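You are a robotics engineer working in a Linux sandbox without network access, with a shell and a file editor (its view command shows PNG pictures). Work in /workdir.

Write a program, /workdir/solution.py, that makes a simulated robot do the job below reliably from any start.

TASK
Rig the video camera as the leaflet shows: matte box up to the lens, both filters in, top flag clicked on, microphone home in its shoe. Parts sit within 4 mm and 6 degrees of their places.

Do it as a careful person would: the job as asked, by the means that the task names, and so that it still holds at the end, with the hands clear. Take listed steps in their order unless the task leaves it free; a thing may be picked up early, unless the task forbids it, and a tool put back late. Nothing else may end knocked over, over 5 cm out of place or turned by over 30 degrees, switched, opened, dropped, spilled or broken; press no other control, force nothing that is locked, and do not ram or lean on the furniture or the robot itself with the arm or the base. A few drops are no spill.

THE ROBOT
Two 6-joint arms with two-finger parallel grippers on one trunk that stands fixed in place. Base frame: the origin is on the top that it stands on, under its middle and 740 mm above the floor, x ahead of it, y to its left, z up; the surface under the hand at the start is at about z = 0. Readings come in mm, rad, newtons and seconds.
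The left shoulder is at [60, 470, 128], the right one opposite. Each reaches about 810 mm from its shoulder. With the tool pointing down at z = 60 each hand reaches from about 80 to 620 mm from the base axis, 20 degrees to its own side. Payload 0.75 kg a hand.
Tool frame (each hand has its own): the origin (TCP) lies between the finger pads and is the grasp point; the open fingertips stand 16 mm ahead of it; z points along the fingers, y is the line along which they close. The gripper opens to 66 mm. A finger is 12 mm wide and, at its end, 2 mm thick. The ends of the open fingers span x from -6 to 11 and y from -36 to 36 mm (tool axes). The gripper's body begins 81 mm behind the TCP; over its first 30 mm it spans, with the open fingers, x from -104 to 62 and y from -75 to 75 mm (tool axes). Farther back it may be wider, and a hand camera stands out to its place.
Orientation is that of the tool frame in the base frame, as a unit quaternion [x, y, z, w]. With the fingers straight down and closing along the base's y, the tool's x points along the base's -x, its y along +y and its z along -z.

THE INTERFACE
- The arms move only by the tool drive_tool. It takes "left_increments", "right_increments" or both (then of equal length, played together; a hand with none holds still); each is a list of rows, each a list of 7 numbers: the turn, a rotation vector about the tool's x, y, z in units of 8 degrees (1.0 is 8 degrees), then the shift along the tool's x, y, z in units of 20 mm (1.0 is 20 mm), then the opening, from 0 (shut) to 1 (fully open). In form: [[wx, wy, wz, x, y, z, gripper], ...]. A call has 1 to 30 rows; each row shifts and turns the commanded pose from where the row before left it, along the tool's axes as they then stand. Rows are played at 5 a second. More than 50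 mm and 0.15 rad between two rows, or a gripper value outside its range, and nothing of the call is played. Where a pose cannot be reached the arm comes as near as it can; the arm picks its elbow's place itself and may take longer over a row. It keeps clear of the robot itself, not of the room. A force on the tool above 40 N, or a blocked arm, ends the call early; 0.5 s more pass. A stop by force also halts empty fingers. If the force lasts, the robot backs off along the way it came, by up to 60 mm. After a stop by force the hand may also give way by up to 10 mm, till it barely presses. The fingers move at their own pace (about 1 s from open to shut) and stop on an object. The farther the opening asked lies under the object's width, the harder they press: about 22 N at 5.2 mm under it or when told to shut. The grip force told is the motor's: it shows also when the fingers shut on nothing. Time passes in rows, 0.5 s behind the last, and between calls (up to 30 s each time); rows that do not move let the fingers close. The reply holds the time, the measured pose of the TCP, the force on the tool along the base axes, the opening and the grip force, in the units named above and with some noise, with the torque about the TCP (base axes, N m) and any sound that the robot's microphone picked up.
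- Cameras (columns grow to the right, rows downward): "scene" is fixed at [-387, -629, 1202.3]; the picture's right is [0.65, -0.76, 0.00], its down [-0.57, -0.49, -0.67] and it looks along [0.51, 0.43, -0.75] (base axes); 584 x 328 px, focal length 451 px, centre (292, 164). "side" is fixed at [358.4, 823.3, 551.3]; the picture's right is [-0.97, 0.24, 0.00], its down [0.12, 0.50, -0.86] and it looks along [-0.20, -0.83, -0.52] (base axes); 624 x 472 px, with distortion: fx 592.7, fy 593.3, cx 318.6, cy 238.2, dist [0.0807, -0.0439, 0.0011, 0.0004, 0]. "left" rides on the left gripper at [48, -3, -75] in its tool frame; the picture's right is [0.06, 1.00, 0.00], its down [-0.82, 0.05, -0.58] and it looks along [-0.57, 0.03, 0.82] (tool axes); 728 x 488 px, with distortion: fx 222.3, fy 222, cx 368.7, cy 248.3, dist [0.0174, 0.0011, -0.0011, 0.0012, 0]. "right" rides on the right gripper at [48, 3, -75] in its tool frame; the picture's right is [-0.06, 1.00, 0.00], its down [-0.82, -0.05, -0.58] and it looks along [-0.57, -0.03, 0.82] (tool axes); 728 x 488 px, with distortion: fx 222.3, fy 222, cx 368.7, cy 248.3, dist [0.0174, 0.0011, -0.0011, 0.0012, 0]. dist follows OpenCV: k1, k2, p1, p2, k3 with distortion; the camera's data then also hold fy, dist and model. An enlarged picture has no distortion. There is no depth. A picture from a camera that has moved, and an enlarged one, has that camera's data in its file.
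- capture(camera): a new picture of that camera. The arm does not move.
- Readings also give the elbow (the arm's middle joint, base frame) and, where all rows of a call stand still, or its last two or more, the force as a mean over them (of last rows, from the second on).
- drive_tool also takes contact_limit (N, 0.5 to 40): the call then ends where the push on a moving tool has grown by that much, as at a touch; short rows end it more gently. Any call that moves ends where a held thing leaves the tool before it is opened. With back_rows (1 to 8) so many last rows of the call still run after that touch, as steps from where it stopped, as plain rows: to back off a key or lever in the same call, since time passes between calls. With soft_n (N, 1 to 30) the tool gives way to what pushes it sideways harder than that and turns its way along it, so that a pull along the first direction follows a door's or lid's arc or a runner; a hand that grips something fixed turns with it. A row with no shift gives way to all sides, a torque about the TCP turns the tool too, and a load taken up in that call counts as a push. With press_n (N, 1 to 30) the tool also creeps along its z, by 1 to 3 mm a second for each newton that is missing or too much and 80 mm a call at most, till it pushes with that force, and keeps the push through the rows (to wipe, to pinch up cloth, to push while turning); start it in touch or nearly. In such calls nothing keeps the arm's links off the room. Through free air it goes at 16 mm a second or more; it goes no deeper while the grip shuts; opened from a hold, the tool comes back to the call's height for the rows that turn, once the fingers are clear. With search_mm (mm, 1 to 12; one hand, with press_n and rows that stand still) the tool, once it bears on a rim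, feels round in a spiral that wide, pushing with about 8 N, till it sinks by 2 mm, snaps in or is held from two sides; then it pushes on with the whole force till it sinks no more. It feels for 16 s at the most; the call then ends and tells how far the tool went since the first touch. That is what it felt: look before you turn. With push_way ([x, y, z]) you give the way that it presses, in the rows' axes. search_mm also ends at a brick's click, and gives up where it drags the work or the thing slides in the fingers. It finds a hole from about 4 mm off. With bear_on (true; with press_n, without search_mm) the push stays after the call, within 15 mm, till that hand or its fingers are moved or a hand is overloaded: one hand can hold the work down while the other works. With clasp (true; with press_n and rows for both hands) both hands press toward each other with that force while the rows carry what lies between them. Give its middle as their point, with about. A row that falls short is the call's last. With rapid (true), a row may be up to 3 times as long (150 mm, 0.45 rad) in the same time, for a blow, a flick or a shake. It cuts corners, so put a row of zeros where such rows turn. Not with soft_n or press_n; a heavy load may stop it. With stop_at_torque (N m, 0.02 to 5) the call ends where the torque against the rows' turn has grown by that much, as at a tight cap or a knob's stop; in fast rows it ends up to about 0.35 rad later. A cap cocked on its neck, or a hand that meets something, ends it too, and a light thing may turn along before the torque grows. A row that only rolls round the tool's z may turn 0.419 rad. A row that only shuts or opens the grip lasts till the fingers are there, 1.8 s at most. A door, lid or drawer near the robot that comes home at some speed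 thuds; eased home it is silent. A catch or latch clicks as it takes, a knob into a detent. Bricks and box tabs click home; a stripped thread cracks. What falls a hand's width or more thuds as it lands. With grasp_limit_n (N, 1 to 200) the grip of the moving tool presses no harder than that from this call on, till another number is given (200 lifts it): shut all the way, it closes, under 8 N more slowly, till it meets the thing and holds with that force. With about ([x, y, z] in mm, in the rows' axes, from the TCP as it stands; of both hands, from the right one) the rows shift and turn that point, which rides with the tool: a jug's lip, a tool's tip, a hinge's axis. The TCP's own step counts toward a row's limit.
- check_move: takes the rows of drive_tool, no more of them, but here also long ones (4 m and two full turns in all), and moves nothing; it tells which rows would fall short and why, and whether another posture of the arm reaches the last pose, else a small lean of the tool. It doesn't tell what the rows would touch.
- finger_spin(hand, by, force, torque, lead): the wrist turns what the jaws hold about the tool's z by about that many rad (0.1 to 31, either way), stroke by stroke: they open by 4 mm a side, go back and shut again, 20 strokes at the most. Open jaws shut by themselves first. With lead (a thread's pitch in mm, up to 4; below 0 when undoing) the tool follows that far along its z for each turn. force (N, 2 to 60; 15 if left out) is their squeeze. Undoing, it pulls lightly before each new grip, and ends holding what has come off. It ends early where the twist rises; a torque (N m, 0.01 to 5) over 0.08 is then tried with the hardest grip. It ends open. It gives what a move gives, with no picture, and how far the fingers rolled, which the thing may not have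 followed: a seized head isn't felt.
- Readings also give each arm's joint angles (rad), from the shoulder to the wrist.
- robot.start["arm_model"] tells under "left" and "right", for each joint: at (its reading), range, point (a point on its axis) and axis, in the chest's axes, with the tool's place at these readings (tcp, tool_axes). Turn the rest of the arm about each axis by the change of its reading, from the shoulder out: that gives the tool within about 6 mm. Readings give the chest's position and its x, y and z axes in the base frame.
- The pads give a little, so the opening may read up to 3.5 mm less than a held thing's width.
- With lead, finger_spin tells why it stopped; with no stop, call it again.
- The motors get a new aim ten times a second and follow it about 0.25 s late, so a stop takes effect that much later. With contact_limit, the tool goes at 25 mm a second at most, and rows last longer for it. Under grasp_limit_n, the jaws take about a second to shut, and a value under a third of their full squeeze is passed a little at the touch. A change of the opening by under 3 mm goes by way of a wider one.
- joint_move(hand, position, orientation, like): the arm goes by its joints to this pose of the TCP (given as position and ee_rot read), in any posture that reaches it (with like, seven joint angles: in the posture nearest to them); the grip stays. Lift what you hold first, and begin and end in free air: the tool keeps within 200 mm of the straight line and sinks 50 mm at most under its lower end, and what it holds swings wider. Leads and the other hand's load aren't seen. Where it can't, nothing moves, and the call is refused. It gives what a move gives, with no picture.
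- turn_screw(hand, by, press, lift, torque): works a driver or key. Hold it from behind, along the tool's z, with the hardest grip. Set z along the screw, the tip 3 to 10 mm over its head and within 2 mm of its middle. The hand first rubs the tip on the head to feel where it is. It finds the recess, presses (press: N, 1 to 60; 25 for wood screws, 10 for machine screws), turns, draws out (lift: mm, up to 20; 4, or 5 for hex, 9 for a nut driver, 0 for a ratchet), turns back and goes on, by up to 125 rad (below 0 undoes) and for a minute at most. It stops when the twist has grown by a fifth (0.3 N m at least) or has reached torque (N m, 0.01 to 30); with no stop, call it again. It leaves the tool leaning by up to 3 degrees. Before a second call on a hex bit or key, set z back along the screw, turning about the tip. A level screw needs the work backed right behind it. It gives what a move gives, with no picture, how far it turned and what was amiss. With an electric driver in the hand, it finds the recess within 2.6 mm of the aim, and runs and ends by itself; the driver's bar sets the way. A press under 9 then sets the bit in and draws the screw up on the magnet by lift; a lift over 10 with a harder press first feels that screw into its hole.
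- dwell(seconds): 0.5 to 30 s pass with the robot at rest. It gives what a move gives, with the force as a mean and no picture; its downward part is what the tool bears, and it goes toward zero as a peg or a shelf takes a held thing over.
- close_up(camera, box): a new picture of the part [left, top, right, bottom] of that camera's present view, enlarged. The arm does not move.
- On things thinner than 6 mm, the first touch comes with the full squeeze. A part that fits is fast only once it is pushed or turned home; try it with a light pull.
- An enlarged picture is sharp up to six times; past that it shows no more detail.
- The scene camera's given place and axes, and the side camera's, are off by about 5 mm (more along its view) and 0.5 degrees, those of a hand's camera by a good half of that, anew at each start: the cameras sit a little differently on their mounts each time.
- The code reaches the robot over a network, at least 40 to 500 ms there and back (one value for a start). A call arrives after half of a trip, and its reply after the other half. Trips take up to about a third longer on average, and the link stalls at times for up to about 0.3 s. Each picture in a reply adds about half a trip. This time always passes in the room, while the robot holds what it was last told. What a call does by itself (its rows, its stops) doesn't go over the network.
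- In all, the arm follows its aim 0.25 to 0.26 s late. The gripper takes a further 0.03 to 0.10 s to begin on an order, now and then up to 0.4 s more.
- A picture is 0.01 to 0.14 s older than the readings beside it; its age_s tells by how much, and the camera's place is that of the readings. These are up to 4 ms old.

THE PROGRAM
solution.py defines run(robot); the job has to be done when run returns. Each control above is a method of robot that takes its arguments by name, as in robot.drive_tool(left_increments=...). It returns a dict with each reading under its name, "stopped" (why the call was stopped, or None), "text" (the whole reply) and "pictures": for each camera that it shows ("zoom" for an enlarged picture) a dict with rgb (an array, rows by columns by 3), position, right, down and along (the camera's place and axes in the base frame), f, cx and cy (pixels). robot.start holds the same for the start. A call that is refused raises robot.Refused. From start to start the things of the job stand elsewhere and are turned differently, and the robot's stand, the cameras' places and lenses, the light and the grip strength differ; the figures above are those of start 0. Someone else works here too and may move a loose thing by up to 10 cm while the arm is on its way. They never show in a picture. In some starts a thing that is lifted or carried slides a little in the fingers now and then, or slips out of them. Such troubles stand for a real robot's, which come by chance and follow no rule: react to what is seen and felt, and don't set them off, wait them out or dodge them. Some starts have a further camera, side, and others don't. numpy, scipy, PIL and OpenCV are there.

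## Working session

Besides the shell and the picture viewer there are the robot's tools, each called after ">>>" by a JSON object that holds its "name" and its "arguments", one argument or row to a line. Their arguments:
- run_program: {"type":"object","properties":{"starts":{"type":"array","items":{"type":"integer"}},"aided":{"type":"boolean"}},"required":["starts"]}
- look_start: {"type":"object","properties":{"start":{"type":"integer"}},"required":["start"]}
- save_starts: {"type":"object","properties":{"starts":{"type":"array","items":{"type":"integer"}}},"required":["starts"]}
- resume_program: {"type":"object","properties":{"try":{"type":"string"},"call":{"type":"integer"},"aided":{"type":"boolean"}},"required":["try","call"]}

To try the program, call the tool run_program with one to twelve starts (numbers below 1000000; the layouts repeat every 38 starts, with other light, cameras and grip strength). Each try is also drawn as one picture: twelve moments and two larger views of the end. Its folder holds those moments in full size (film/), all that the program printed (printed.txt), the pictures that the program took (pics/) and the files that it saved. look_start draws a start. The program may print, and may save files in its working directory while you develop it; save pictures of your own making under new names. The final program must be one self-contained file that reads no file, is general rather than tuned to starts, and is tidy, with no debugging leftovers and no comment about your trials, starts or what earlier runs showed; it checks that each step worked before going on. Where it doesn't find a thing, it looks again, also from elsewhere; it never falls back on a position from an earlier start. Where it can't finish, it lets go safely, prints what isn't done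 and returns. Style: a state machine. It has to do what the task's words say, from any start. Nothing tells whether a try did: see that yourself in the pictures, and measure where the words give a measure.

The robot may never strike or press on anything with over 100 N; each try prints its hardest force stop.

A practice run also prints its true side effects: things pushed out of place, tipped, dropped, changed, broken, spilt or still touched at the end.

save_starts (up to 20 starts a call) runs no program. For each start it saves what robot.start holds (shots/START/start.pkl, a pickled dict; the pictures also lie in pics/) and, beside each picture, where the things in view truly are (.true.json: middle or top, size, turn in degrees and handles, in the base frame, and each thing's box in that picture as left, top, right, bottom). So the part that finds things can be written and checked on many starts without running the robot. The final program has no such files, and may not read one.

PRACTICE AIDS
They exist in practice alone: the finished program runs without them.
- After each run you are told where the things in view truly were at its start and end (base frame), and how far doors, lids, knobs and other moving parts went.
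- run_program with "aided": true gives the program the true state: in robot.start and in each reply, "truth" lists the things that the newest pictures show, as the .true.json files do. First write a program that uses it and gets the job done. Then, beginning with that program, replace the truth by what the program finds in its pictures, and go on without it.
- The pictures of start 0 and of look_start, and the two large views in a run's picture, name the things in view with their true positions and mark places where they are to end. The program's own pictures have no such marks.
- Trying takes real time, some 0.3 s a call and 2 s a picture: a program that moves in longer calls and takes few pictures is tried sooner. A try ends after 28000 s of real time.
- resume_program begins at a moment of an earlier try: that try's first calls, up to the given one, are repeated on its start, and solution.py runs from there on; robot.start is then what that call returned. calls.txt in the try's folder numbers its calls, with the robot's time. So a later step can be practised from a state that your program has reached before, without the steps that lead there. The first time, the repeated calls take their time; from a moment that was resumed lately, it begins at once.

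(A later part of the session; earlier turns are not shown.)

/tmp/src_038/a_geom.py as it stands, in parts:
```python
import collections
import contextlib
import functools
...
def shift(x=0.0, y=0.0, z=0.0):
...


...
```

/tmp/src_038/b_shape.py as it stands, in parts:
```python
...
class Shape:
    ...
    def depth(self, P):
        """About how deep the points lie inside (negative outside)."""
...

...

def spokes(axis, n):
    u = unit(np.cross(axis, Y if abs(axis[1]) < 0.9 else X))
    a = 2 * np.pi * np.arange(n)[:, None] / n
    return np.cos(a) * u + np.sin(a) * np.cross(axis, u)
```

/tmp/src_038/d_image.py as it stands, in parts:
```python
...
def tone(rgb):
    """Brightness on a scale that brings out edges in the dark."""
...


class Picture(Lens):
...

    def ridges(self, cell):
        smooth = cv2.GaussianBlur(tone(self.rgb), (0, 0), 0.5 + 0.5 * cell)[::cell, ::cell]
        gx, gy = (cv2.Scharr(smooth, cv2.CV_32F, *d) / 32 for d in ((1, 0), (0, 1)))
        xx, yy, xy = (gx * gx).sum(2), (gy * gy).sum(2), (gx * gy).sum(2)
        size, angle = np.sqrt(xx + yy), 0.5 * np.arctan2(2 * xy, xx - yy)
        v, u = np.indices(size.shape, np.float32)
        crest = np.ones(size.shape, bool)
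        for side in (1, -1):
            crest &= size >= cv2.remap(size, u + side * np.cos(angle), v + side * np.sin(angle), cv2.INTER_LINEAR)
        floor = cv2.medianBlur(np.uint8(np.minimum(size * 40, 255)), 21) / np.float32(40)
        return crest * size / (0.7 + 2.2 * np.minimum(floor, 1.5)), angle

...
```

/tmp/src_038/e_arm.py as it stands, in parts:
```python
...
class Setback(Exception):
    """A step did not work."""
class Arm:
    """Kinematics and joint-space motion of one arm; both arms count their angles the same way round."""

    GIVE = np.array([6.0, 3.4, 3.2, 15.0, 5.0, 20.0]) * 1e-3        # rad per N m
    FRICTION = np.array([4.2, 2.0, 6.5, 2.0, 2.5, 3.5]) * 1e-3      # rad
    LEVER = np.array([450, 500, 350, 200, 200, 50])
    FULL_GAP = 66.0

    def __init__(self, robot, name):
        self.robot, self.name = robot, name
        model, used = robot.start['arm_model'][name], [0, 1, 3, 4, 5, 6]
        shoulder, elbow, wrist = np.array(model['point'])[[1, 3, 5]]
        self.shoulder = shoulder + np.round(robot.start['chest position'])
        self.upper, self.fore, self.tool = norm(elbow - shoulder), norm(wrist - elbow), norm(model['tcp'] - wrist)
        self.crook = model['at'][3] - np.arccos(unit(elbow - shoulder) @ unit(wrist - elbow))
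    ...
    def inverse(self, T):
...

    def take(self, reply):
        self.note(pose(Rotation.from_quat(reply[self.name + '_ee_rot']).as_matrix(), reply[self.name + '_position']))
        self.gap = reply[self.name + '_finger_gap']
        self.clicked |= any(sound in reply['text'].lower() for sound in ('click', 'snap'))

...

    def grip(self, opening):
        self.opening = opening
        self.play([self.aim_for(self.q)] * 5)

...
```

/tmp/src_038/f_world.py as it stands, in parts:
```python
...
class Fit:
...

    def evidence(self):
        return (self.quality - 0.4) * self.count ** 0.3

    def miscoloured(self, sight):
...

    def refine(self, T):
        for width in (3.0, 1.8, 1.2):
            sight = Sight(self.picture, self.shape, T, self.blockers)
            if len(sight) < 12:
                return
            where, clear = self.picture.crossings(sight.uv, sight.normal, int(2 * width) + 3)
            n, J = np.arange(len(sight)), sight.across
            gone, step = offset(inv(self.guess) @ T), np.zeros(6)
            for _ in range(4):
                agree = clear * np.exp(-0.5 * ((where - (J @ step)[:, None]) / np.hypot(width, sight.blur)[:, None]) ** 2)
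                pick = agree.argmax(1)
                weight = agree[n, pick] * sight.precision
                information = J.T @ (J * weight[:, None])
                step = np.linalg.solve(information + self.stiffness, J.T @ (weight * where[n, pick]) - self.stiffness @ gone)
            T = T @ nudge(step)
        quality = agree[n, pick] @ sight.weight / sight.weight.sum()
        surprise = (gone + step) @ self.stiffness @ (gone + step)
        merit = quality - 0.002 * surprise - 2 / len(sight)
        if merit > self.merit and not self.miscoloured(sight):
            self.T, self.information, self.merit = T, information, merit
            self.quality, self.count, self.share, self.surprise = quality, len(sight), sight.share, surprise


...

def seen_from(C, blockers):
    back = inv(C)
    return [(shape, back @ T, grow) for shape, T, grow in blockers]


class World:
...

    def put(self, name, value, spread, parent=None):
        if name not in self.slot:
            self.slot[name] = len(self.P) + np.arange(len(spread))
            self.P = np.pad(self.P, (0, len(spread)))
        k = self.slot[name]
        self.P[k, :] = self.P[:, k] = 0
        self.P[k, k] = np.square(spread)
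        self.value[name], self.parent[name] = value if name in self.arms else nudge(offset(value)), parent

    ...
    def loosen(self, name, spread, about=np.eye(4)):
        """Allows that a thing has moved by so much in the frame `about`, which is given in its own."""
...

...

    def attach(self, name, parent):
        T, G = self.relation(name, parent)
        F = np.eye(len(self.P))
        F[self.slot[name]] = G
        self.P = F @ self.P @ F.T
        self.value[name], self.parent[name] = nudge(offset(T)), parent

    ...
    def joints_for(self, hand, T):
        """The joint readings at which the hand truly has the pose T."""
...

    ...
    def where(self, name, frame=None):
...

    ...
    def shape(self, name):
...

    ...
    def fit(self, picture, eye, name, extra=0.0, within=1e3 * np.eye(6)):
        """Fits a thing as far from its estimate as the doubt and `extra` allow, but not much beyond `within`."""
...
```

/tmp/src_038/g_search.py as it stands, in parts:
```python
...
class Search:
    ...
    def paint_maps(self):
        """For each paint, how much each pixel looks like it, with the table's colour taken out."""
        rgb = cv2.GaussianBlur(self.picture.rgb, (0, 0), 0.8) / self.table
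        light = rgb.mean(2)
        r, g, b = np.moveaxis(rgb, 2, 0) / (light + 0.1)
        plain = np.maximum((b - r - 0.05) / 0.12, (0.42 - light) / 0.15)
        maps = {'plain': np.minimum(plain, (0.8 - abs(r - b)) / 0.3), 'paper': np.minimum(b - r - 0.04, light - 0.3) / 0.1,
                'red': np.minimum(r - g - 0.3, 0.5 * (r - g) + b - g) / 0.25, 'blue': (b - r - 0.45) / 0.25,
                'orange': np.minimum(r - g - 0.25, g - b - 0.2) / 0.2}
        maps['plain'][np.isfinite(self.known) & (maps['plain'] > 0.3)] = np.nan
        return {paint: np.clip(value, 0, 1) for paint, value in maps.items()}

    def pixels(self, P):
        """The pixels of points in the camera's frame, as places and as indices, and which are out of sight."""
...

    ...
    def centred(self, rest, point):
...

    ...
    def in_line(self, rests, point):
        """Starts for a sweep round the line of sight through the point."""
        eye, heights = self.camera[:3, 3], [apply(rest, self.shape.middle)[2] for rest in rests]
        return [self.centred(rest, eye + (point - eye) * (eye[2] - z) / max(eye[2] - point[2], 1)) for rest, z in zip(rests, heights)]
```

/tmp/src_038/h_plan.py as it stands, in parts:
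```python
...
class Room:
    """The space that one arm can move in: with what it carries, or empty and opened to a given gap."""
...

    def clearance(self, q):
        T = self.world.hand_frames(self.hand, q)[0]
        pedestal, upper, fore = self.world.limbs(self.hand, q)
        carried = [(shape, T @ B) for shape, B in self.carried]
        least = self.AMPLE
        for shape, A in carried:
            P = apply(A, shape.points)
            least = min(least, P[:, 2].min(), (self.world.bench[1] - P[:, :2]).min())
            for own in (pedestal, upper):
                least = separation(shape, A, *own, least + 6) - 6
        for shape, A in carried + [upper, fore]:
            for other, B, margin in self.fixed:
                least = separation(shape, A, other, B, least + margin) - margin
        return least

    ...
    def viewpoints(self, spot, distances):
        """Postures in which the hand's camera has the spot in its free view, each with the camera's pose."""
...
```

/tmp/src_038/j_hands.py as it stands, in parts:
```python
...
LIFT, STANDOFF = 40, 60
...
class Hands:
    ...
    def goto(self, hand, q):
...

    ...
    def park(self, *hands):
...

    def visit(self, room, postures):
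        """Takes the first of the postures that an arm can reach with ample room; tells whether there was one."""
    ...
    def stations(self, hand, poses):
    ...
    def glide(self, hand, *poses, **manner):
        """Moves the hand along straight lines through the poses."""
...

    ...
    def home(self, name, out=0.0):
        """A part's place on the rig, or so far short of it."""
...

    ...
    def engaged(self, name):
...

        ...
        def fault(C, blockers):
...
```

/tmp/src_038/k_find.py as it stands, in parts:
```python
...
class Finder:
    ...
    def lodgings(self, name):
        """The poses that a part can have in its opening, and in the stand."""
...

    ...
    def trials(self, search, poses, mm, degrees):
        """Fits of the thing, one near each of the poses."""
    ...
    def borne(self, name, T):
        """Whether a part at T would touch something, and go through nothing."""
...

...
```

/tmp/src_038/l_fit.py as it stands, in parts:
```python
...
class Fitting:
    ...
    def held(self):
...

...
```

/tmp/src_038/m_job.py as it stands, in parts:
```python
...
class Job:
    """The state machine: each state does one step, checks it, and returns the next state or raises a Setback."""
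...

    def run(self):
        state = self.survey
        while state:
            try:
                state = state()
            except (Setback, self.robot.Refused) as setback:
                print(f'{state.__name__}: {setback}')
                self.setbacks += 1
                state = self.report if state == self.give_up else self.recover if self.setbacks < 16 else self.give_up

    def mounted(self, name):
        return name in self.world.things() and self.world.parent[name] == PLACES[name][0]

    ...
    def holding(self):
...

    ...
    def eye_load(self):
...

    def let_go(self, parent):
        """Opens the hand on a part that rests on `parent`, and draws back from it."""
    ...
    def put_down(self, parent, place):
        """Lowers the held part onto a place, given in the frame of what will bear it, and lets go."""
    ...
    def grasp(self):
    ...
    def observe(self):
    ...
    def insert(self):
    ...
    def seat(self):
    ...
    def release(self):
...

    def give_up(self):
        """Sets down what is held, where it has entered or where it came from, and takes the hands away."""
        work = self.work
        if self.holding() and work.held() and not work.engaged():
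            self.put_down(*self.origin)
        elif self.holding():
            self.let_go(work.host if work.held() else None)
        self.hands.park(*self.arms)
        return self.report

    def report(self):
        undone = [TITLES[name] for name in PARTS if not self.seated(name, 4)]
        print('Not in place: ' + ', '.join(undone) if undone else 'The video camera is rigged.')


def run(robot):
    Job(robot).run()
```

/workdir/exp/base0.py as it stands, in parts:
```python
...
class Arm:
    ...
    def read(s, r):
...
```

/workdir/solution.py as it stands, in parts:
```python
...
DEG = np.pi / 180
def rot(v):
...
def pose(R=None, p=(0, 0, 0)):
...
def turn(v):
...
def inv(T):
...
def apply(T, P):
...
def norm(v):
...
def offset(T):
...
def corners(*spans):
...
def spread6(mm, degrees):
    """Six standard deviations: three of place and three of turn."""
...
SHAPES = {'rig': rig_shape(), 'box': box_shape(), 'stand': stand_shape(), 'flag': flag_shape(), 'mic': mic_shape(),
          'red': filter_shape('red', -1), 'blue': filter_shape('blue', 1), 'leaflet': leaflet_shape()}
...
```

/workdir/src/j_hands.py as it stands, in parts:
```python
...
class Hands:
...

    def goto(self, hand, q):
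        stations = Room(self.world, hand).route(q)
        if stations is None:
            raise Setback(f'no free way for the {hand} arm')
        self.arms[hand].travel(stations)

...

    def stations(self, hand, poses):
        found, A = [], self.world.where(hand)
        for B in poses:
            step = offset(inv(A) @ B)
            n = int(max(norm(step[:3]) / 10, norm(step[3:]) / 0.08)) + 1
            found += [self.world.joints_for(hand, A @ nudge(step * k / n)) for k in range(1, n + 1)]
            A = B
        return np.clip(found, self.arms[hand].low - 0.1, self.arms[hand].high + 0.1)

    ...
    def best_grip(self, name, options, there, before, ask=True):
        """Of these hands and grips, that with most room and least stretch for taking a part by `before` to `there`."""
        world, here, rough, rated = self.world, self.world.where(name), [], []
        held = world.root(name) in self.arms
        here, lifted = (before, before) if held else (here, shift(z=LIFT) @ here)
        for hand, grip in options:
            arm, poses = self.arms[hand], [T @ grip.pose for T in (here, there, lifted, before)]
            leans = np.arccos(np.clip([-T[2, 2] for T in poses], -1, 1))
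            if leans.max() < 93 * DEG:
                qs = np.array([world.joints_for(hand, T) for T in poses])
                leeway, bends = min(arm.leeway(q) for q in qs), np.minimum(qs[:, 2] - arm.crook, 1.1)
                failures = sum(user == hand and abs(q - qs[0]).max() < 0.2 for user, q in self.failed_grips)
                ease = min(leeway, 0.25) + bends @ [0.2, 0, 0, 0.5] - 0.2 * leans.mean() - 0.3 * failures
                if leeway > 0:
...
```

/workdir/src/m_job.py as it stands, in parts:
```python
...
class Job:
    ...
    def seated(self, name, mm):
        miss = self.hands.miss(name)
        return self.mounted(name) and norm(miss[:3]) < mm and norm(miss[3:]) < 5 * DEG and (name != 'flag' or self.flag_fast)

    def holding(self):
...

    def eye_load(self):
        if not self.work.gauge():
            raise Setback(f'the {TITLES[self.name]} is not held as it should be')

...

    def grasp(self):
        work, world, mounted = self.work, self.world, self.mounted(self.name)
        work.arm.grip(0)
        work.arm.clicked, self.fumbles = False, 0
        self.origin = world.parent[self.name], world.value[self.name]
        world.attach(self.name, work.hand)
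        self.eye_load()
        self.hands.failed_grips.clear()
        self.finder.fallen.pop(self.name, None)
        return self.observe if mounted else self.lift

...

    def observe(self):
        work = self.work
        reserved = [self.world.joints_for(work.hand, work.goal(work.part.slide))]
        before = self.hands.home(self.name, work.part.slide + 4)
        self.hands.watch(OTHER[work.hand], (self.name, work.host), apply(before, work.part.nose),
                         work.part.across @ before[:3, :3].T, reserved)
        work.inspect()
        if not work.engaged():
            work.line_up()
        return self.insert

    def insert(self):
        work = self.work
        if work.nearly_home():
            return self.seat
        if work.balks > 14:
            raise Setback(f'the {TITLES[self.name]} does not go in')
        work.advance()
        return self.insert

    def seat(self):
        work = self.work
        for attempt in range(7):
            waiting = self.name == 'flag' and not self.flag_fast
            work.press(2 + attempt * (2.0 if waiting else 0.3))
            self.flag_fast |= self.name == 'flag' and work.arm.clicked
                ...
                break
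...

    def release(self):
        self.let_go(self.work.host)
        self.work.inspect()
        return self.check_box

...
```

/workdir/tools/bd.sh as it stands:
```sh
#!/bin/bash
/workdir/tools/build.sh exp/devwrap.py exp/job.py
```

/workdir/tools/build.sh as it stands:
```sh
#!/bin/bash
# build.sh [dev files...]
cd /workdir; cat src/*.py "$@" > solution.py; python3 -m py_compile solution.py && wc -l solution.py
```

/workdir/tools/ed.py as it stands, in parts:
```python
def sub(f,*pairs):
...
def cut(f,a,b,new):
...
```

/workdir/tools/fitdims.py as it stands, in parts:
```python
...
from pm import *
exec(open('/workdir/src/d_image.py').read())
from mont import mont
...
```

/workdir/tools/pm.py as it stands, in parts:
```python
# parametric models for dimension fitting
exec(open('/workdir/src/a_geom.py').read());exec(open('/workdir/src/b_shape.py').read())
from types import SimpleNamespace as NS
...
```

```bash
cd /workdir; PYTHONPATH=tools python3 - <<'E'
from ed import *
cut('src/m_job.py','    def run(self):','    def mounted(','''    def run(self):
        state, ways_out = self.survey, {self.give_up: self.retire, self.retire: self.report, self.report: None}
        while state:
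            try:
                state = state()
            except (Setback, self.robot.Refused, ValueError, IndexError) as setback:
                print(f'{state.__name__}: {setback}')
                self.setbacks += 1
                state = ways_out.get(state, self.recover if self.setbacks < 16 else self.give_up)

''')
cut('src/m_job.py','    def give_up(self):','    def report(','''    def give_up(self):
        """Puts a held part back where it came from, unless it has entered its opening."""
        if self.holding() and self.work.held() and not self.work.engaged():
            self.put_down(*self.origin)
        return self.retire

    def retire(self):
        """Lowers what is still held onto whatever lies under it, lets go, and takes the hands away."""
        work = self.work
        if self.holding():
            room, T = Room(self.world, work.hand), self.world.where(work.hand)
            while work.held() and T[2, 3] > 0 and room.clearance(self.world.joints_for(work.hand, T)) > 4:
                T = shift(z=-4) @ T
            self.hands.glide(work.hand, T, pace=6, free=False)
            self.let_go(work.host if work.held() and work.engaged() else None)
        self.hands.park(*self.arms)
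        return self.report

''')
sub('src/a_geom.py','import collections\n','''"""Rigs the video camera: matte box up to the lens, both filters in, top flag clicked on, microphone in its shoe.

The arms' readings are too rough for these fits, so every thing is measured by matching a model of its edges to
the pictures, and one filter estimates the things, the cameras and the arms' errors together. One hand fits a part
in short steps while the other hand's camera watches. The state machine is the class Job, at the end:

    survey > choose > plan > approach > grasp > lift > carry > observe > insert > seat > release > check_box > choose
    choose > review > choose > report      when every part is in place
    approach > relocate > choose           when a part has been moved
    approach > drag > choose               when no hand gets round a part
    lift or carry > set_down > choose      when a part needs another grip
    any state > recover                    after a setback; after too many, give_up > retire > report

Lengths are in mm, angles in rad, and poses are 4 by 4 matrices.
"""

import collections
''')
E
cat src/*.py | grep -v "# DEV" | awk 'length>120 {print FILENAME": "length": "$0}' | cut -c1-190; cat src/*.py | grep -v "# DEV" > /tmp/all.py; python3 - <<'E'
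import ast,collections,re
src=open('/tmp/all.py').read();t=ast.parse(src)
loads=collections.Counter();stores=set()
for n in ast.walk(t):
    if isinstance(n,ast.Attribute): (loads.update([n.attr]) if isinstance(n.ctx,ast.Load) else stores.add(n.attr))
    if isinstance(n,ast.Name): (loads.update([n.id]) if isinstance(n.ctx,ast.Load) else stores.add(n.id))
    if isinstance(n,(ast.FunctionDef,ast.ClassDef)): stores.add(n.name)
print('unused',[s for s in stores if not loads[s]])
for f in ast.walk(t):
    if isinstance(f,ast.FunctionDef):
        L={n.id for n in ast.walk(f) if isinstance(n,ast.Name) and isinstance(n.ctx,ast.Load)}
        S={n.id for n in ast.walk(f) if isinstance(n,ast.Name) and isinstance(n.ctx,ast.Store)}|{a.arg for a in f.args.args}
        if S-L-{'_','self'}: print(f.name,S-L-{'_','self'})
E
```

```text
-: 134:         return at + radius[:, None] * np.where(rim[:, None], n, out), rim, rim | (front & (radius < 2) & (abs(spread - 0.97) > 0.035))
-: 121:         """The three clearest edges across each point's normal: their distances in pixels and their clearness, 0 to 1."""
-: 124:         slope, contrast = (norm(2 * (p[:, 3:-1] - p[:, 1:-3]) + p[:, 4:] - p[:, :-4]) / 8 for p in (profile, tone(profile)))
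-: 131:         for last, at, weight in ((2, points[1:3].mean(0), 7.8), (3, points[2:4].mean(0), 7.4), (6, apply(T, (-15, 0, -120)), 6.9)):
-: 122:                 agree = clear * np.exp(-0.5 * ((where - (J @ step)[:, None]) / np.hypot(width, sight.blur)[:, None]) ** 2)
-: 125:                 step = np.linalg.solve(information + self.stiffness, J.T @ (weight * where[n, pick]) - self.stiffness @ gone)
-: 123:             self.loosen(root, spread6((mm, mm, 0), (0, 0, degrees)), pose(self.value[root][:3, :3].T, SHAPES[root].middle))
-: 123:         maps = {'plain': np.minimum(plain, (0.8 - abs(r - b)) / 0.3), 'paper': np.minimum(b - r - 0.04, light - 0.3) / 0.1,
-: 121:         cells = corners(*[np.arange(low + self.CELL / 2, high, self.CELL) for low, high in np.clip(self.AREA, *bench).T])
-: 134:         return [self.centred(rest, eye + (point - eye) * (eye[2] - z) / max(eye[2] - point[2], 1)) for rest, z in zip(rests, heights)]
-: 121:     if -b.depth(apply(T, [a.middle]))[0] - a.reach > enough or -a.depth(apply(inv(T), [b.middle]))[0] - b.reach > enough:
-: 125:         for distance, height, bearing, dip in itertools.product(distances, (15, 30, 50, 75), range(0, 360, 15), (3, 20, 52)):
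-: 123:         return arm.inverse(shift(*arm.shoulder) @ turn(inward * Z) @ pose(rot(np.pi * Y), (radius, 0, 130 + 0.2 * radius)))
-: 121:         """Brings a hand to where its camera has a free view round a spot, unlike that from earlier eyes; tells which."""
-: 132:             views = sorted(room.viewpoints(spot, 1.5 * radius + np.array([130, 210, 300])), key=lambda view: fault(view[1], others))
-: 124:         lodged = self.trials(search, [T for T in self.lodgings(name) if norm(apply(T, shape.middle) - point) < 100], 2.5, 2)
-: 128:         fits = lodged + self.trials(search, earlier, 2.5, 2) + [fit for fit in found if self.borne(name, search.camera @ fit.T)]
-: 123:         """The hand's pose on the part. Once that has entered it swivels between the pads, and the hand need not follow."""
-: 125:         return self.mounted(name) and norm(miss[:3]) < mm and norm(miss[3:]) < 5 * DEG and (name != 'flag' or self.flag_fast)
-: 122:         self.hands.goto(work.hand, world.joints_for(work.hand, shift(z=LIFT) @ place @ world.where(work.hand, work.name)))
unused ['__len__', '_']
```

```bash
cd /workdir; PYTHONPATH=tools python3 - <<'E'
from ed import *
sub('src/b_shape.py','''        return at + radius[:, None] * np.where(rim[:, None], n, out), rim, rim | (front & (radius < 2) & (abs(spread - 0.97) > 0.035))
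''','''        sharp = (radius < 2) & (abs(spread - 0.97) > 0.035)
        return at + radius[:, None] * np.where(rim[:, None], n, out), rim, rim | (front & sharp)
''','''def spokes(axis, n):
''','''def spokes(axis, n):
    """So many directions round an axis."""
''')
sub('src/d_image.py',"their distances in pixels and their clearness, 0 to 1.","their distances in pixels and clearness, 0 to 1.",
'''/ 8 for p in (profile, tone(profile)))''','''/ 8
                           for p in (profile, tone(profile)))''',
'''    def ridges(self, cell):
''','''    def ridges(self, cell):
        """The strength and direction of the picture's edges, on a grid of that many pixels."""
''')
sub('src/e_arm.py','''        for last, at, weight in ((2, points[1:3].mean(0), 7.8), (3, points[2:4].mean(0), 7.4), (6, apply(T, (-15, 0, -120)), 6.9)):
''','''        middles = points[1:3].mean(0), points[2:4].mean(0), apply(T, (-15, 0, -120))
        for last, at, weight in zip((2, 3, 6), middles, self.WEIGHTS):
''','''    LEVER = np.array([450, 500, 350, 200, 200, 50])
''','''    LEVER = np.array([450, 500, 350, 200, 200, 50])                 # mm at the tool per rad, roughly
    WEIGHTS = 7.8, 7.4, 6.9                                         # N: upper arm, forearm and hand
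''','''    def take(self, reply):
''','''    def take(self, reply):
        """Takes in the readings of a reply."""
''','''    def grip(self, opening):
''','''    def grip(self, opening):
        """Moves the fingers while the arm stays where it is."""
''')
sub('src/f_world.py','''            gone, step = offset(inv(self.guess) @ T), np.zeros(6)
''','''            gone, step, blur = offset(inv(self.guess) @ T), np.zeros(6), np.hypot(width, sight.blur)
''','/ np.hypot(width, sight.blur)[:, None]) ** 2)','/ blur[:, None]) ** 2)',
'''                step = np.linalg.solve(information + self.stiffness, J.T @ (weight * where[n, pick]) - self.stiffness @ gone)
''','''                pull = J.T @ (weight * where[n, pick]) - self.stiffness @ gone
                step = np.linalg.solve(information + self.stiffness, pull)
''','''            self.loosen(root, spread6((mm, mm, 0), (0, 0, degrees)), pose(self.value[root][:3, :3].T, SHAPES[root].middle))
''','''            level = pose(self.value[root][:3, :3].T, SHAPES[root].middle)
            self.loosen(root, spread6((mm, mm, 0), (0, 0, degrees)), level)
''','''    def evidence(self):
''','''    def evidence(self):
        """A score for comparing fits that show different amounts of a shape."""
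''','''    def refine(self, T):
''','''    def refine(self, T):
        """Draws a rough pose onto the nearest edges, and keeps it if it is the best so far."""
''','''def seen_from(C, blockers):
''','''def seen_from(C, blockers):
    """The blockers in the frame of a camera."""
''','''    def put(self, name, value, spread, parent=None):
''','''    def put(self, name, value, spread, parent=None):
        """Starts an estimate afresh."""
''','''    def attach(self, name, parent):
''','''    def attach(self, name, parent):
        """From now on the thing rides with that hand or thing, or with the table (None)."""
''')
sub('src/g_search.py','''0.3), 'paper': np.minimum(b - r - 0.04, light - 0.3) / 0.1,
''','''0.3),
                'paper': np.minimum(b - r - 0.04, light - 0.3) / 0.1,
''',"/ 0.25, 'blue'","/ 0.25,\n                'blue'",
'''        cells = corners(*[np.arange(low + self.CELL / 2, high, self.CELL) for low, high in np.clip(self.AREA, *bench).T])
''','''        spans = np.clip(self.AREA, *bench).T
        cells = corners(*[np.arange(low + self.CELL / 2, high, self.CELL) for low, high in spans])
''','''        eye, heights = self.camera[:3, 3], [apply(rest, self.shape.middle)[2] for rest in rests]
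        return [self.centred(rest, eye + (point - eye) * (eye[2] - z) / max(eye[2] - point[2], 1)) for rest, z in zip(rests, heights)]
''','''        eye = self.camera[:3, 3]
        descent = (point - eye) / max(eye[2] - point[2], 1)
        return [self.centred(rest, eye + descent * (eye - apply(rest, self.shape.middle))[2]) for rest in rests]
''')
sub('src/h_plan.py','''    if -b.depth(apply(T, [a.middle]))[0] - a.reach > enough or -a.depth(apply(inv(T), [b.middle]))[0] - b.reach > enough:
''','''    if (-b.depth(apply(T, [a.middle]))[0] - a.reach > enough
            or -a.depth(apply(inv(T), [b.middle]))[0] - b.reach > enough):
''','''        for distance, height, bearing, dip in itertools.product(distances, (15, 30, 50, 75), range(0, 360, 15), (3, 20, 52)):
''','''        for distance, height, bearing, dip in corners(distances, (15, 30, 50, 75), range(0, 360, 15), (3, 20, 52)):
''','''    def clearance(self, q):
''','''    def clearance(self, q):
        """How far the arm and what it carries stay from everything else in that posture."""
''')
sub('src/j_hands.py','''        return arm.inverse(shift(*arm.shoulder) @ turn(inward * Z) @ pose(rot(np.pi * Y), (radius, 0, 130 + 0.2 * radius)))
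''','''        ahead = pose(rot(np.pi * Y), (radius, 0, 130 + 0.2 * radius))
        return arm.inverse(shift(*arm.shoulder) @ turn(inward * Z) @ ahead)
''',"Brings a hand to where its camera has a free view round a spot, unlike that from earlier eyes; tells which.","Brings a hand's camera to a free view round a spot, unlike those from earlier eyes; tells which hand.",
'''            views = sorted(room.viewpoints(spot, 1.5 * radius + np.array([130, 210, 300])), key=lambda view: fault(view[1], others))
            if self.visit(room, [q for q, _ in views]):
''','''            views = room.viewpoints(spot, 1.5 * radius + np.array([130, 210, 300]))
            if self.visit(room, [q for q, _ in sorted(views, key=lambda view: fault(view[1], others))]):
''','''        """Of these hands and grips, that with most room and least stretch for taking a part by `before` to `there`."""
''','''        """Of these hands and grips, that with most room and least stretch for taking a part by `before` to `there`.

        Gives the hand, the grip and `there`, or None. With `ask`, the robot has to confirm that it reaches the part.
        """
''','''    def goto(self, hand, q):
''','''    def goto(self, hand, q):
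        """Takes an arm to a posture by a free way."""
''','''    def stations(self, hand, poses):
''','''    def stations(self, hand, poses):
        """Joint angles along straight lines from where the hand is through the poses."""
''')
sub('src/k_find.py','''        lodged = self.trials(search, [T for T in self.lodgings(name) if norm(apply(T, shape.middle) - point) < 100], 2.5, 2)
        fits = lodged + self.trials(search, earlier, 2.5, 2) + [fit for fit in found if self.borne(name, search.camera @ fit.T)]
''','''        lodgings = [T for T in self.lodgings(name) if norm(apply(T, shape.middle) - point) < 100]
        lodged, recalled = (self.trials(search, poses, 2.5, 2) for poses in (lodgings, earlier))
        fits = lodged + recalled + [fit for fit in found if self.borne(name, search.camera @ fit.T)]
''')
sub('src/l_fit.py',"The hand's pose on the part. Once that has entered it swivels between the pads, and the hand need not follow.","The hand's pose on the part. Once in, that swivels between the pads, and the hand need not follow.")
sub('src/m_job.py','''        miss = self.hands.miss(name)
        return self.mounted(name) and norm(miss[:3]) < mm and norm(miss[3:]) < 5 * DEG and (name != 'flag' or self.flag_fast)
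''','''        """Whether a part is that near its place; the flag must also have been heard to click."""
        miss, fast = self.hands.miss(name), name != 'flag' or self.flag_fast
        return self.mounted(name) and fast and norm(miss[:3]) < mm and norm(miss[3:]) < 5 * DEG
''','''        self.hands.goto(work.hand, world.joints_for(work.hand, shift(z=LIFT) @ place @ world.where(work.hand, work.name)))
''','''        above = shift(z=LIFT) @ place @ world.where(work.hand, work.name)
        self.hands.goto(work.hand, world.joints_for(work.hand, above))
''','''    def eye_load(self):
''','''    def eye_load(self):
        """Checks, by the fingers' gap and a picture, that the part is in the hand."""
''','''    def grasp(self):
''','''    def grasp(self):
        """Shuts the fingers on the part. One that is on the rig already only needs to be pushed home."""
''','''    def observe(self):
''','''    def observe(self):
        """Brings the free hand's camera to the opening, and lines the part up with it."""
''','''    def insert(self):
''','''    def insert(self):
        """Slides the part in, one measured step at a time."""
''','''    def seat(self):
''','''    def seat(self):
        """Presses the part, harder each time, till it is seen at its stop and, if it is the flag, has clicked."""
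''','''    def release(self):
''','''    def release(self):
        """Lets go, and measures where the part has stayed."""
''')
E
cat > tools/final.sh <<'E'
#!/bin/bash
cd /workdir; cat src/*.py | grep -v '# DEV' > solution.py; python3 -m py_compile solution.py && wc -l solution.py; awk 'length>120' solution.py
E
chmod +x tools/final.sh; tools/final.sh; grep -n "^# ---" -B3 solution.py | head -40; grep -n "#" solution.py | grep -v "# ---"
```

```text
2377 solution.py
26-from scipy.spatial.distance import cdist
27-from scipy.spatial.transform import Rotation
28-
29:# ---------------------------------------------------------------- geometry
--
112-    return np.r_[np.broadcast_to(mm, 3), np.broadcast_to(degrees, 3) * DEG]
113-
114-
115:# ------------------------------------------------------------------ shapes
--
284-    return np.cos(a) * u + np.sin(a) * np.cross(axis, u)
285-
286-
287:# ------------------------------------------------------------------ models
--
431-          'mic': 'microphone', 'stand': 'filter stand', 'leaflet': 'leaflet'}
432-
433-
434:# ---------------------------------------------------------------- pictures
--
574-        return len(self.uv)
575-
576-
577:# -------------------------------------------------------------------- arms
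--
750-        return stopped
751-
752-
753:# ---------------------------------------------------------------- estimate
--
1043-        self.correct(name, eye, T, np.linalg.inv(np.linalg.inv(H) + root @ root.T))
1044-
1045-
1046:# ------------------------------------------------------------------ search
--
1151-        return [self.centred(rest, eye + descent * (eye - apply(rest, self.shape.middle))[2]) for rest in rests]
1152-
1153-
1154:# ------------------------------------------------------------------ vision
--
288:# Each thing's x points the way the lens does, and its origin lies under its middle.
420:# Where each part belongs: on what, and where in the frame of that.
426:# The table's near right and far left corners, from the rig in its middle; walls meet at the far one.
590:    GIVE = np.array([6.0, 3.4, 3.2, 15.0, 5.0, 20.0]) * 1e-3        # rad per N m
591:    FRICTION = np.array([4.2, 2.0, 6.5, 2.0, 2.5, 3.5]) * 1e-3      # rad
592:    LEVER = np.array([450, 500, 350, 200, 200, 50])                 # mm at the tool per rad, roughly
593:    WEIGHTS = 7.8, 7.4, 6.9                                         # N: upper arm, forearm and hand
1357:# The tool's pose on a part, the width between the pads, the opening to come with, and whether it serves for fitting.
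2113:    # States
```

```bash
cd /workdir; cat > exp/quit.py <<'E'
_obs=Job.observe;_pd=Job.put_down
def _obs2(s):
    odd=s.world.where('rig')[0,3]<250
    if s.name==('box' if odd else 'red'): s.setbacks=20;s.odd=odd;raise Setback('SIM')
    return _obs(s)
def _pd2(s,*a):
    if s.odd: raise ValueError('SIM2')
    return _pd(s,*a)
_obs2.__name__='observe';Job.observe=_obs2;Job.put_down=_pd2
E
tools/build.sh exp/devwrap.py exp/job.py exp/quit.py
```

```text
2483 solution.py
```

>>> {"name": "run_program", "arguments": {
  "starts": [0,4],
  "aided": true
}}

```text
start 0: the program ran to its end; ended at 93 s after 54 calls; force stops 0; side effects: none; picture: runs/039_start0/film.png
truly, at the start (base frame, mm): matte box middle [185.0, -155.0, 75.0], turned 160.0 degrees; red filter middle [310.0, 344.0, 61.0], turned -118.0 degrees; blue filter middle [333.0, 387.0, 61.0], turned -118.0 degrees; orange microphone middle [342.0, 211.0, 22.0], turned 107.0 degrees; top flag middle [386.0, -307.0, 8.0], turned 42.0 degrees; video camera middle [218.0, 70.0, 88.0], turned -90.0 degrees; filter stand middle [322.0, 366.0, 15.0], turned -118.0 degrees; leaflet middle [498.0, 4.0, 133.0], turned -90.0 degrees
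truly, at the end (base frame, mm): matte box middle [215.0, -103.0, 75.0], turned -90.0 degrees; red filter middle [310.0, 344.0, 61.0], turned -118.0 degrees; blue filter middle [333.0, 387.0, 61.0], turned -118.0 degrees; orange microphone middle [342.0, 211.0, 22.0], turned 107.0 degrees; top flag middle [386.0, -307.0, 8.0], turned 42.0 degrees; filter stand middle [322.0, 366.0, 15.0], turned -118.0 degrees; video camera middle [218.0, 70.0, 88.0], turned -90.0 degrees
observe: SIM
give_up: SIM2
Not in place: matte box, red filter, blue filter, top flag, microphone

start 4: the program ran to its end; ended at 220 s after 130 calls; force stops 0; side effects: none; picture: runs/039_start4/film.png
truly, at the start (base frame, mm): matte box middle [186.0, -66.0, 75.0], turned 110.0 degrees; red filter middle [443.0, 264.0, 61.0], turned -92.0 degrees; blue filter middle [445.0, 312.0, 61.0], turned -92.0 degrees; orange microphone middle [135.0, 194.0, 22.0], turned -108.0 degrees; top flag middle [348.0, -214.0, 8.0], turned -174.0 degrees; video camera middle [318.0, 70.0, 88.0], turned -90.0 degrees; filter stand middle [444.0, 288.0, 15.0], turned -92.0 degrees; leaflet middle [552.0, -25.0, 133.0], turned -90.0 degrees
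truly, at the end (base frame, mm): matte box middle [318.0, -17.0, 97.0], turned -90.0 degrees; red filter middle [434.0, 264.0, 59.0], turned -92.0 degrees; blue filter middle [444.0, 312.0, 61.0], turned -92.0 degrees; orange microphone middle [135.0, 194.0, 22.0], turned -108.0 degrees; top flag middle [348.0, -214.0, 8.0], turned -174.0 degrees; filter stand middle [443.0, 288.0, 15.0], turned -92.0 degrees; video camera middle [318.0, 70.0, 88.0], turned -90.0 degrees
observe: SIM
Not in place: red filter, blue filter, top flag, microphone
box b0 0.3>0.2
```

```bash
cd /workdir; cp -r src /tmp/src_040; tools/bd.sh
```

```text
2474 solution.py
```

>>> {"name": "run_program", "arguments": {
  "starts": [164,165,166,167,168,169,170,171,172,173,174,175]
}}

```text
start 164: the program ran to its end; ended at 721 s after 394 calls; force stops 0; side effects: none; picture: runs/040_start164/film.png
truly, at the start (base frame, mm): matte box middle [66.0, -213.0, 75.0], turned 151.0 degrees; red filter middle [280.0, 183.0, 61.0], turned -75.0 degrees; blue filter middle [267.0, 229.0, 61.0], turned -75.0 degrees; orange microphone middle [123.0, 119.0, 22.0], turned 128.0 degrees; top flag middle [237.0, -319.0, 8.0], turned 100.0 degrees; video camera middle [268.0, -80.0, 88.0], turned -90.0 degrees; filter stand middle [274.0, 206.0, 15.0], turned -75.0 degrees; leaflet middle [536.0, -272.0, 133.0], turned -91.0 degrees
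truly, at the end (base frame, mm): matte box middle [268.0, -168.0, 97.0], turned -91.0 degrees; red filter middle [268.0, -148.0, 136.0], turned -91.0 degrees; blue filter middle [268.0, -161.0, 136.0], turned -91.0 degrees; orange microphone middle [268.0, -17.0, 190.0], turned -90.0 degrees; top flag middle [268.0, -211.0, 172.0], turned -90.0 degrees; filter stand middle [274.0, 206.0, 15.0], turned -75.0 degrees; leaflet middle [536.0, -272.0, 133.0], turned -91.0 degrees; video camera middle [268.0, -80.0, 88.0], turned -90.0 degrees
The video camera is rigged.
box b0 0.4>0.3; red b0 1.6>1.4; blue b0 0.2>0.8; flag b0 -0.1>2.4; flag b0 -0.5>1.2; mic b0 1.2>0.8

start 165: the program ran to its end; ended at 865 s after 463 calls; force stops 0; side effects: none; picture: runs/040_start165/film.png
truly, at the start (base frame, mm): matte box middle [309.0, -237.0, 75.0], turned 134.0 degrees; red filter middle [475.0, 317.0, 61.0], turned -57.0 degrees; blue filter middle [449.0, 357.0, 61.0], turned -57.0 degrees; orange microphone middle [192.0, 148.0, 22.0], turned -135.0 degrees; top flag middle [420.0, -386.0, 8.0], turned -91.0 degrees; video camera middle [318.0, 70.0, 88.0], turned -90.0 degrees; filter stand middle [462.0, 337.0, 15.0], turned -57.0 degrees; leaflet middle [561.0, 22.0, 133.0], turned -96.0 degrees
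truly, at the end (base frame, mm): matte box middle [318.0, -18.0, 97.0], turned -90.0 degrees; red filter middle [318.0, 2.0, 136.0], turned -90.0 degrees; blue filter middle [318.0, -11.0, 136.0], turned -90.0 degrees; orange microphone middle [318.0, 133.0, 190.0], turned -90.0 degrees; top flag middle [318.0, -61.0, 172.0], turned -90.0 degrees; filter stand middle [463.0, 337.0, 15.0], turned -57.0 degrees; video camera middle [318.0, 70.0, 88.0], turned -90.0 degrees
lift: stopped in row 16 (left hand): the held thing left the tool; the commanded pose is now the measured one
  [211] +Z0(449,359,62) ? l26 lean48 >fit
The video camera is rigged.
box b0 0.2>-0.0; red b0 1.1>1.7; blue b0 -0.9>0.8; flag b0 -0.7>0.6; flag b0 0.6>0.8; mic b3 0.8>0.9

start 166: the program ran to its end; ended at 872 s after 464 calls; force stops 0; side effects: none; picture: runs/040_start166/film.png
truly, at the start (base frame, mm): matte box middle [297.0, -215.0, 75.0], turned 114.0 degrees; red filter middle [359.0, 203.0, 61.0], turned -87.0 degrees; blue filter middle [357.0, 251.0, 61.0], turned -87.0 degrees; orange microphone middle [132.0, 203.0, 22.0], turned 27.0 degrees; top flag middle [86.0, -157.0, 8.0], turned -76.0 degrees; video camera middle [268.0, 20.0, 88.0], turned -90.0 degrees; filter stand middle [358.0, 227.0, 15.0], turned -87.0 degrees; leaflet middle [509.0, -142.0, 133.0], turned -82.0 degrees
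truly, at the end (base frame, mm): matte box middle [268.0, -68.0, 97.0], turned -90.0 degrees; red filter middle [267.0, -48.0, 136.0], turned -90.0 degrees; blue filter middle [267.0, -61.0, 136.0], turned -90.0 degrees; orange microphone middle [268.0, 83.0, 190.0], turned -90.0 degrees; top flag middle [268.0, -111.0, 172.0], turned -90.0 degrees; filter stand middle [359.0, 226.0, 15.0], turned -88.0 degrees; video camera middle [268.0, 20.0, 88.0], turned -90.0 degrees; leaflet middle [509.0, -142.0, 133.0], turned -82.0 degrees
The video camera is rigged.
box b1 0.7>0.2; red b0 -0.8>0.6; blue b0 -1.6>0.4; RELOC; blue b0 0.9>1.3; flag b2 0.5>-0.5; mic b0 -0.5>0.6

start 167: the program ran to its end; ended at 664 s after 361 calls; force stops 0; side effects: none; picture: runs/040_start167/film.png
truly, at the start (base frame, mm): matte box middle [142.0, -244.0, 75.0], turned -100.0 degrees; red filter middle [349.0, 229.0, 61.0], turned -120.0 degrees; blue filter middle [374.0, 270.0, 61.0], turned -120.0 degrees; orange microphone middle [43.0, 214.0, 22.0], turned -152.0 degrees; top flag middle [237.0, -364.0, 8.0], turned 178.0 degrees; video camera middle [218.0, -30.0, 88.0], turned -90.0 degrees; leaflet middle [410.0, -135.0, 133.0], turned -94.0 degrees; filter stand middle [362.0, 249.0, 15.0], turned -120.0 degrees
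truly, at the end (base frame, mm): matte box middle [218.0, -117.0, 97.0], turned -90.0 degrees; red filter middle [218.0, -98.0, 136.0], turned -90.0 degrees; blue filter middle [218.0, -111.0, 136.0], turned -90.0 degrees; orange microphone middle [218.0, 33.0, 190.0], turned -90.0 degrees; top flag middle [218.0, -161.0, 172.0], turned -90.0 degrees; filter stand middle [363.0, 250.0, 15.0], turned -120.0 degrees; leaflet middle [410.0, -135.0, 133.0], turned -94.0 degrees
The video camera is rigged.
box b0 0.1>0.3; red b0 -0.2>0.7; blue b0 0.3>0.7; flag b0 -1.0>-1.0; mic b0 -1.0>0.7

start 168: the program ran to its end; ended at 1131 s after 510 calls; force stops 0; side effects: none; picture: runs/040_start168/film.png
truly, at the start (base frame, mm): matte box middle [64.0, -135.0, 75.0], turned 157.0 degrees; red filter middle [268.0, 301.0, 61.0], turned -67.0 degrees; blue filter middle [249.0, 346.0, 61.0], turned -67.0 degrees; orange microphone middle [133.0, 335.0, 22.0], turned -80.0 degrees; top flag middle [164.0, -140.0, 8.0], turned -1.0 degrees; filter stand middle [258.0, 324.0, 15.0], turned -67.0 degrees; video camera middle [118.0, 70.0, 88.0], turned -90.0 degrees
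truly, at the end (base frame, mm): matte box middle [118.0, -17.0, 97.0], turned -90.0 degrees; red filter middle [118.0, 2.0, 136.0], turned -90.0 degrees; blue filter middle [118.0, -11.0, 136.0], turned -90.0 degrees; orange microphone middle [118.0, 133.0, 190.0], turned -90.0 degrees; top flag middle [118.0, -61.0, 172.0], turned -90.0 degrees; filter stand middle [256.0, 326.0, 15.0], turned -67.0 degrees; video camera middle [118.0, 70.0, 88.0], turned -90.0 degrees
The video camera is rigged.
box b0 0.3>0.5; red b0 2.3>2.3; box b0 0.9>0.6; blue b0 0.6>0.9; flag b0 0.2>-0.9; mic b8 -0.9>0.7

start 169: the program ran to its end; ended at 1139 s after 551 calls; force stops 0; side effects: none; picture: runs/040_start169/film.png
truly, at the start (base frame, mm): matte box middle [185.0, -275.0, 75.0], turned 82.0 degrees; red filter middle [393.0, 103.0, 61.0], turned -101.0 degrees; blue filter middle [402.0, 150.0, 61.0], turned -101.0 degrees; orange microphone middle [270.0, 210.0, 22.0], turned 123.0 degrees; top flag middle [37.0, -152.0, 8.0], turned -162.0 degrees; video camera middle [218.0, -30.0, 88.0], turned -90.0 degrees; leaflet middle [424.0, -270.0, 133.0], turned -80.0 degrees; filter stand middle [398.0, 127.0, 15.0], turned -101.0 degrees
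truly, at the end (base frame, mm): matte box middle [218.0, -118.0, 97.0], turned -89.0 degrees; red filter middle [218.0, -99.0, 136.0], turned -89.0 degrees; blue filter middle [218.0, -111.0, 136.0], turned -89.0 degrees; orange microphone middle [218.0, 33.0, 190.0], turned -90.0 degrees; top flag middle [219.0, -161.0, 172.0], turned -89.0 degrees; leaflet middle [424.0, -270.0, 133.0], turned -80.0 degrees; filter stand middle [397.0, 127.0, 15.0], turned -100.0 degrees; video camera middle [218.0, -30.0, 88.0], turned -90.0 degrees
lift: stopped in row 20 (right hand): the held thing left the tool; the commanded pose is now the measured one
  [69] +X0(214,-353,28) ? r3 lean50 >set_down+Z0(200,-280,75)
  [87] +Z0(200,-279,76) ? r56 lean0 >fit
The video camera is rigged.
box b0 0.6>0.4; red b1 2.7>2.6; box b0 0.6>0.7; blue b0 1.2>1.6; flag b0 -0.3>1.1; mic b5 1.0>0.9

start 170: the program ran to its end; ended at 710 s after 352 calls; force stops 0; side effects: none; picture: runs/040_start170/film.png
truly, at the start (base frame, mm): matte box middle [7.0, -261.0, 75.0], turned 32.0 degrees; red filter middle [251.0, 112.0, 61.0], turned -127.0 degrees; blue filter middle [280.0, 150.0, 61.0], turned -127.0 degrees; orange microphone middle [132.0, 251.0, 22.0], turned -120.0 degrees; top flag middle [165.0, -271.0, 8.0], turned -80.0 degrees; leaflet middle [381.0, -209.0, 133.0], turned -89.0 degrees; video camera middle [118.0, -30.0, 88.0], turned -90.0 degrees; filter stand middle [265.0, 131.0, 15.0], turned -127.0 degrees
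truly, at the end (base frame, mm): matte box middle [118.0, -118.0, 97.0], turned -90.0 degrees; red filter middle [118.0, -98.0, 136.0], turned -90.0 degrees; blue filter middle [118.0, -111.0, 136.0], turned -90.0 degrees; orange microphone middle [118.0, 33.0, 190.0], turned -90.0 degrees; top flag middle [118.0, -161.0, 172.0], turned -90.0 degrees; leaflet middle [381.0, -209.0, 133.0], turned -89.0 degrees; filter stand middle [265.0, 131.0, 15.0], turned -127.0 degrees
The video camera is rigged.
box b0 1.1>0.7; red b0 -0.0>1.8; blue b1 0.3>0.7; flag b0 0.4>-0.0; mic b0 -0.1>1.8

start 171: the program ran to its end; ended at 785 s after 442 calls; force stops 0; side effects: none; picture: runs/040_start171/film.png
truly, at the start (base frame, mm): matte box middle [368.0, -227.0, 75.0], turned -23.0 degrees; red filter middle [499.0, 191.0, 61.0], turned -105.0 degrees; blue filter middle [511.0, 237.0, 61.0], turned -105.0 degrees; orange microphone middle [105.0, 313.0, 22.0], turned -135.0 degrees; top flag middle [335.0, -458.0, 8.0], turned 92.0 degrees; video camera middle [318.0, -30.0, 88.0], turned -90.0 degrees; leaflet middle [564.0, -240.0, 133.0], turned -100.0 degrees; filter stand middle [505.0, 214.0, 15.0], turned -105.0 degrees
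truly, at the end (base frame, mm): matte box middle [318.0, -118.0, 97.0], turned -90.0 degrees; red filter middle [318.0, -98.0, 136.0], turned -90.0 degrees; blue filter middle [318.0, -111.0, 136.0], turned -90.0 degrees; orange microphone middle [318.0, 33.0, 190.0], turned -90.0 degrees; top flag middle [318.0, -161.0, 172.0], turned -90.0 degrees; leaflet middle [564.0, -240.0, 133.0], turned -100.0 degrees; filter stand middle [505.0, 214.0, 15.0], turned -105.0 degrees
The video camera is rigged.
box b0 0.5>0.7; red b0 0.4>1.5; blue b0 0.2>0.8; flag b0 0.6>1.4; mic b2 1.4>1.0; mic b0 1.0>0.9

start 172: the program ran to its end; ended at 647 s after 367 calls; force stops 0; side effects: none; picture: runs/040_start172/film.png
truly, at the start (base frame, mm): matte box middle [246.0, -329.0, 75.0], turned 95.0 degrees; red filter middle [306.0, 177.0, 61.0], turned -112.0 degrees; blue filter middle [324.0, 221.0, 61.0], turned -112.0 degrees; orange microphone middle [446.0, -6.0, 22.0], turned -69.0 degrees; top flag middle [312.0, -517.0, 8.0], turned 64.0 degrees; video camera middle [268.0, -80.0, 88.0], turned -90.0 degrees; leaflet middle [504.0, -341.0, 133.0], turned -86.0 degrees; filter stand middle [315.0, 199.0, 15.0], turned -112.0 degrees
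truly, at the end (base frame, mm): matte box middle [268.0, -168.0, 97.0], turned -90.0 degrees; red filter middle [269.0, -148.0, 136.0], turned -90.0 degrees; blue filter middle [268.0, -160.0, 136.0], turned -90.0 degrees; orange microphone middle [268.0, -17.0, 190.0], turned -90.0 degrees; top flag middle [268.0, -211.0, 172.0], turned -90.0 degrees; leaflet middle [504.0, -341.0, 133.0], turned -86.0 degrees; filter stand middle [314.0, 198.0, 15.0], turned -112.0 degrees; video camera middle [268.0, -80.0, 88.0], turned -90.0 degrees
The video camera is rigged.
box b0 0.0>0.6; red b0 0.5>0.3; blue b0 0.1>0.0; flag b0 0.8>0.6; RELOC; mic b0 0.6>0.9

start 173: the program ran to its end; ended at 1006 s after 455 calls; force stops 0; side effects: none; picture: runs/040_start173/film.png
truly, at the start (base frame, mm): matte box middle [397.0, 55.0, 75.0], turned 165.0 degrees; red filter middle [435.0, 179.0, 61.0], turned -79.0 degrees; blue filter middle [426.0, 226.0, 61.0], turned -79.0 degrees; orange microphone middle [291.0, 408.0, 22.0], turned -176.0 degrees; top flag middle [199.0, -368.0, 8.0], turned 130.0 degrees; video camera middle [268.0, 20.0, 88.0], turned -90.0 degrees; filter stand middle [430.0, 203.0, 15.0], turned -79.0 degrees
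truly, at the end (base frame, mm): matte box middle [271.0, -67.0, 97.0], turned -89.0 degrees; red filter middle [270.0, -47.0, 136.0], turned -89.0 degrees; blue filter middle [271.0, -60.0, 136.0], turned -89.0 degrees; orange microphone middle [269.0, 84.0, 190.0], turned -89.0 degrees; top flag middle [272.0, -110.0, 172.0], turned -89.0 degrees; filter stand middle [431.0, 203.0, 15.0], turned -79.0 degrees; video camera middle [270.0, 21.0, 88.0], turned -89.0 degrees
  [317] +Z0(201,-368,8) ? r18 lean0 >set_down+Z0(280,-220,8)
  [337] +Z0(279,-219,8) ? r42 lean0 >fit
  [352] +Z0(230,-251,7) ? r42 lean0 >fit
The video camera is rigged.
box b0 3.5>3.6; box b0 0.3>0.3; red b0 -0.2>0.2; blue b0 0.4>0.5; RELOC; flag b0 -0.9>0.1; mic b0 0.1>0.2

start 174: the program ran to its end; ended at 879 s after 424 calls; force stops 0; side effects: none; picture: runs/040_start174/film.png
truly, at the start (base frame, mm): matte box middle [148.0, 16.0, 75.0], turned 158.0 degrees; red filter middle [477.0, 266.0, 61.0], turned -63.0 degrees; blue filter middle [455.0, 309.0, 61.0], turned -63.0 degrees; orange microphone middle [304.0, 343.0, 22.0], turned -84.0 degrees; top flag middle [215.0, -284.0, 8.0], turned 115.0 degrees; filter stand middle [466.0, 288.0, 15.0], turned -63.0 degrees; video camera middle [318.0, 70.0, 88.0], turned -90.0 degrees; leaflet middle [511.0, -161.0, 133.0], turned -91.0 degrees
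truly, at the end (base frame, mm): matte box middle [318.0, -18.0, 97.0], turned -89.0 degrees; red filter middle [318.0, 1.0, 136.0], turned -89.0 degrees; blue filter middle [318.0, -12.0, 136.0], turned -89.0 degrees; orange microphone middle [318.0, 133.0, 190.0], turned -90.0 degrees; top flag middle [318.0, -61.0, 172.0], turned -90.0 degrees; video camera middle [318.0, 70.0, 88.0], turned -90.0 degrees; filter stand middle [465.0, 287.0, 15.0], turned -63.0 degrees; leaflet middle [514.0, -171.0, 133.0], turned -92.0 degrees
insert: stopped in row 6 (left hand): the held thing left the tool; the commanded pose is now the measured one
  [177] +Z0(317,4,136) ? l26 lean36 >fit
lift: stopped in row 19 (right hand): the held thing left the tool; the commanded pose is now the measured one
  [311] +Z0(216,-297,8) ? r42 lean16 >fit
The video camera is rigged.
box b0 -0.1>0.2; red b0 0.3>0.9; blue b0 0.0>1.1; flag b0 0.9>-0.0; mic b0 -0.0>1.1

start 175: the program ran to its end; ended at 844 s after 391 calls; force stops 0; side effects: none; picture: runs/040_start175/film.png
truly, at the start (base frame, mm): matte box middle [209.0, -60.0, 75.0], turned 5.0 degrees; red filter middle [411.0, 331.0, 61.0], turned -86.0 degrees; blue filter middle [407.0, 379.0, 61.0], turned -86.0 degrees; orange microphone middle [207.0, 235.0, 22.0], turned -105.0 degrees; top flag middle [209.0, -329.0, 8.0], turned 87.0 degrees; filter stand middle [409.0, 355.0, 15.0], turned -86.0 degrees; video camera middle [318.0, 70.0, 88.0], turned -90.0 degrees
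truly, at the end (base frame, mm): matte box middle [318.0, -18.0, 97.0], turned -90.0 degrees; red filter middle [318.0, 2.0, 136.0], turned -90.0 degrees; blue filter middle [318.0, -11.0, 136.0], turned -90.0 degrees; orange microphone middle [318.0, 133.0, 190.0], turned -90.0 degrees; top flag middle [318.0, -61.0, 172.0], turned -90.0 degrees; filter stand middle [409.0, 355.0, 15.0], turned -86.0 degrees; video camera middle [318.0, 70.0, 88.0], turned -90.0 degrees; leaflet middle [495.0, -94.0, 133.0], turned -89.0 degrees
The video camera is rigged.
box b0 0.0>-0.0; red b0 -0.4>0.2; blue b0 -0.2>0.8; flag b0 0.6>0.7; mic b4 0.8>0.8
```

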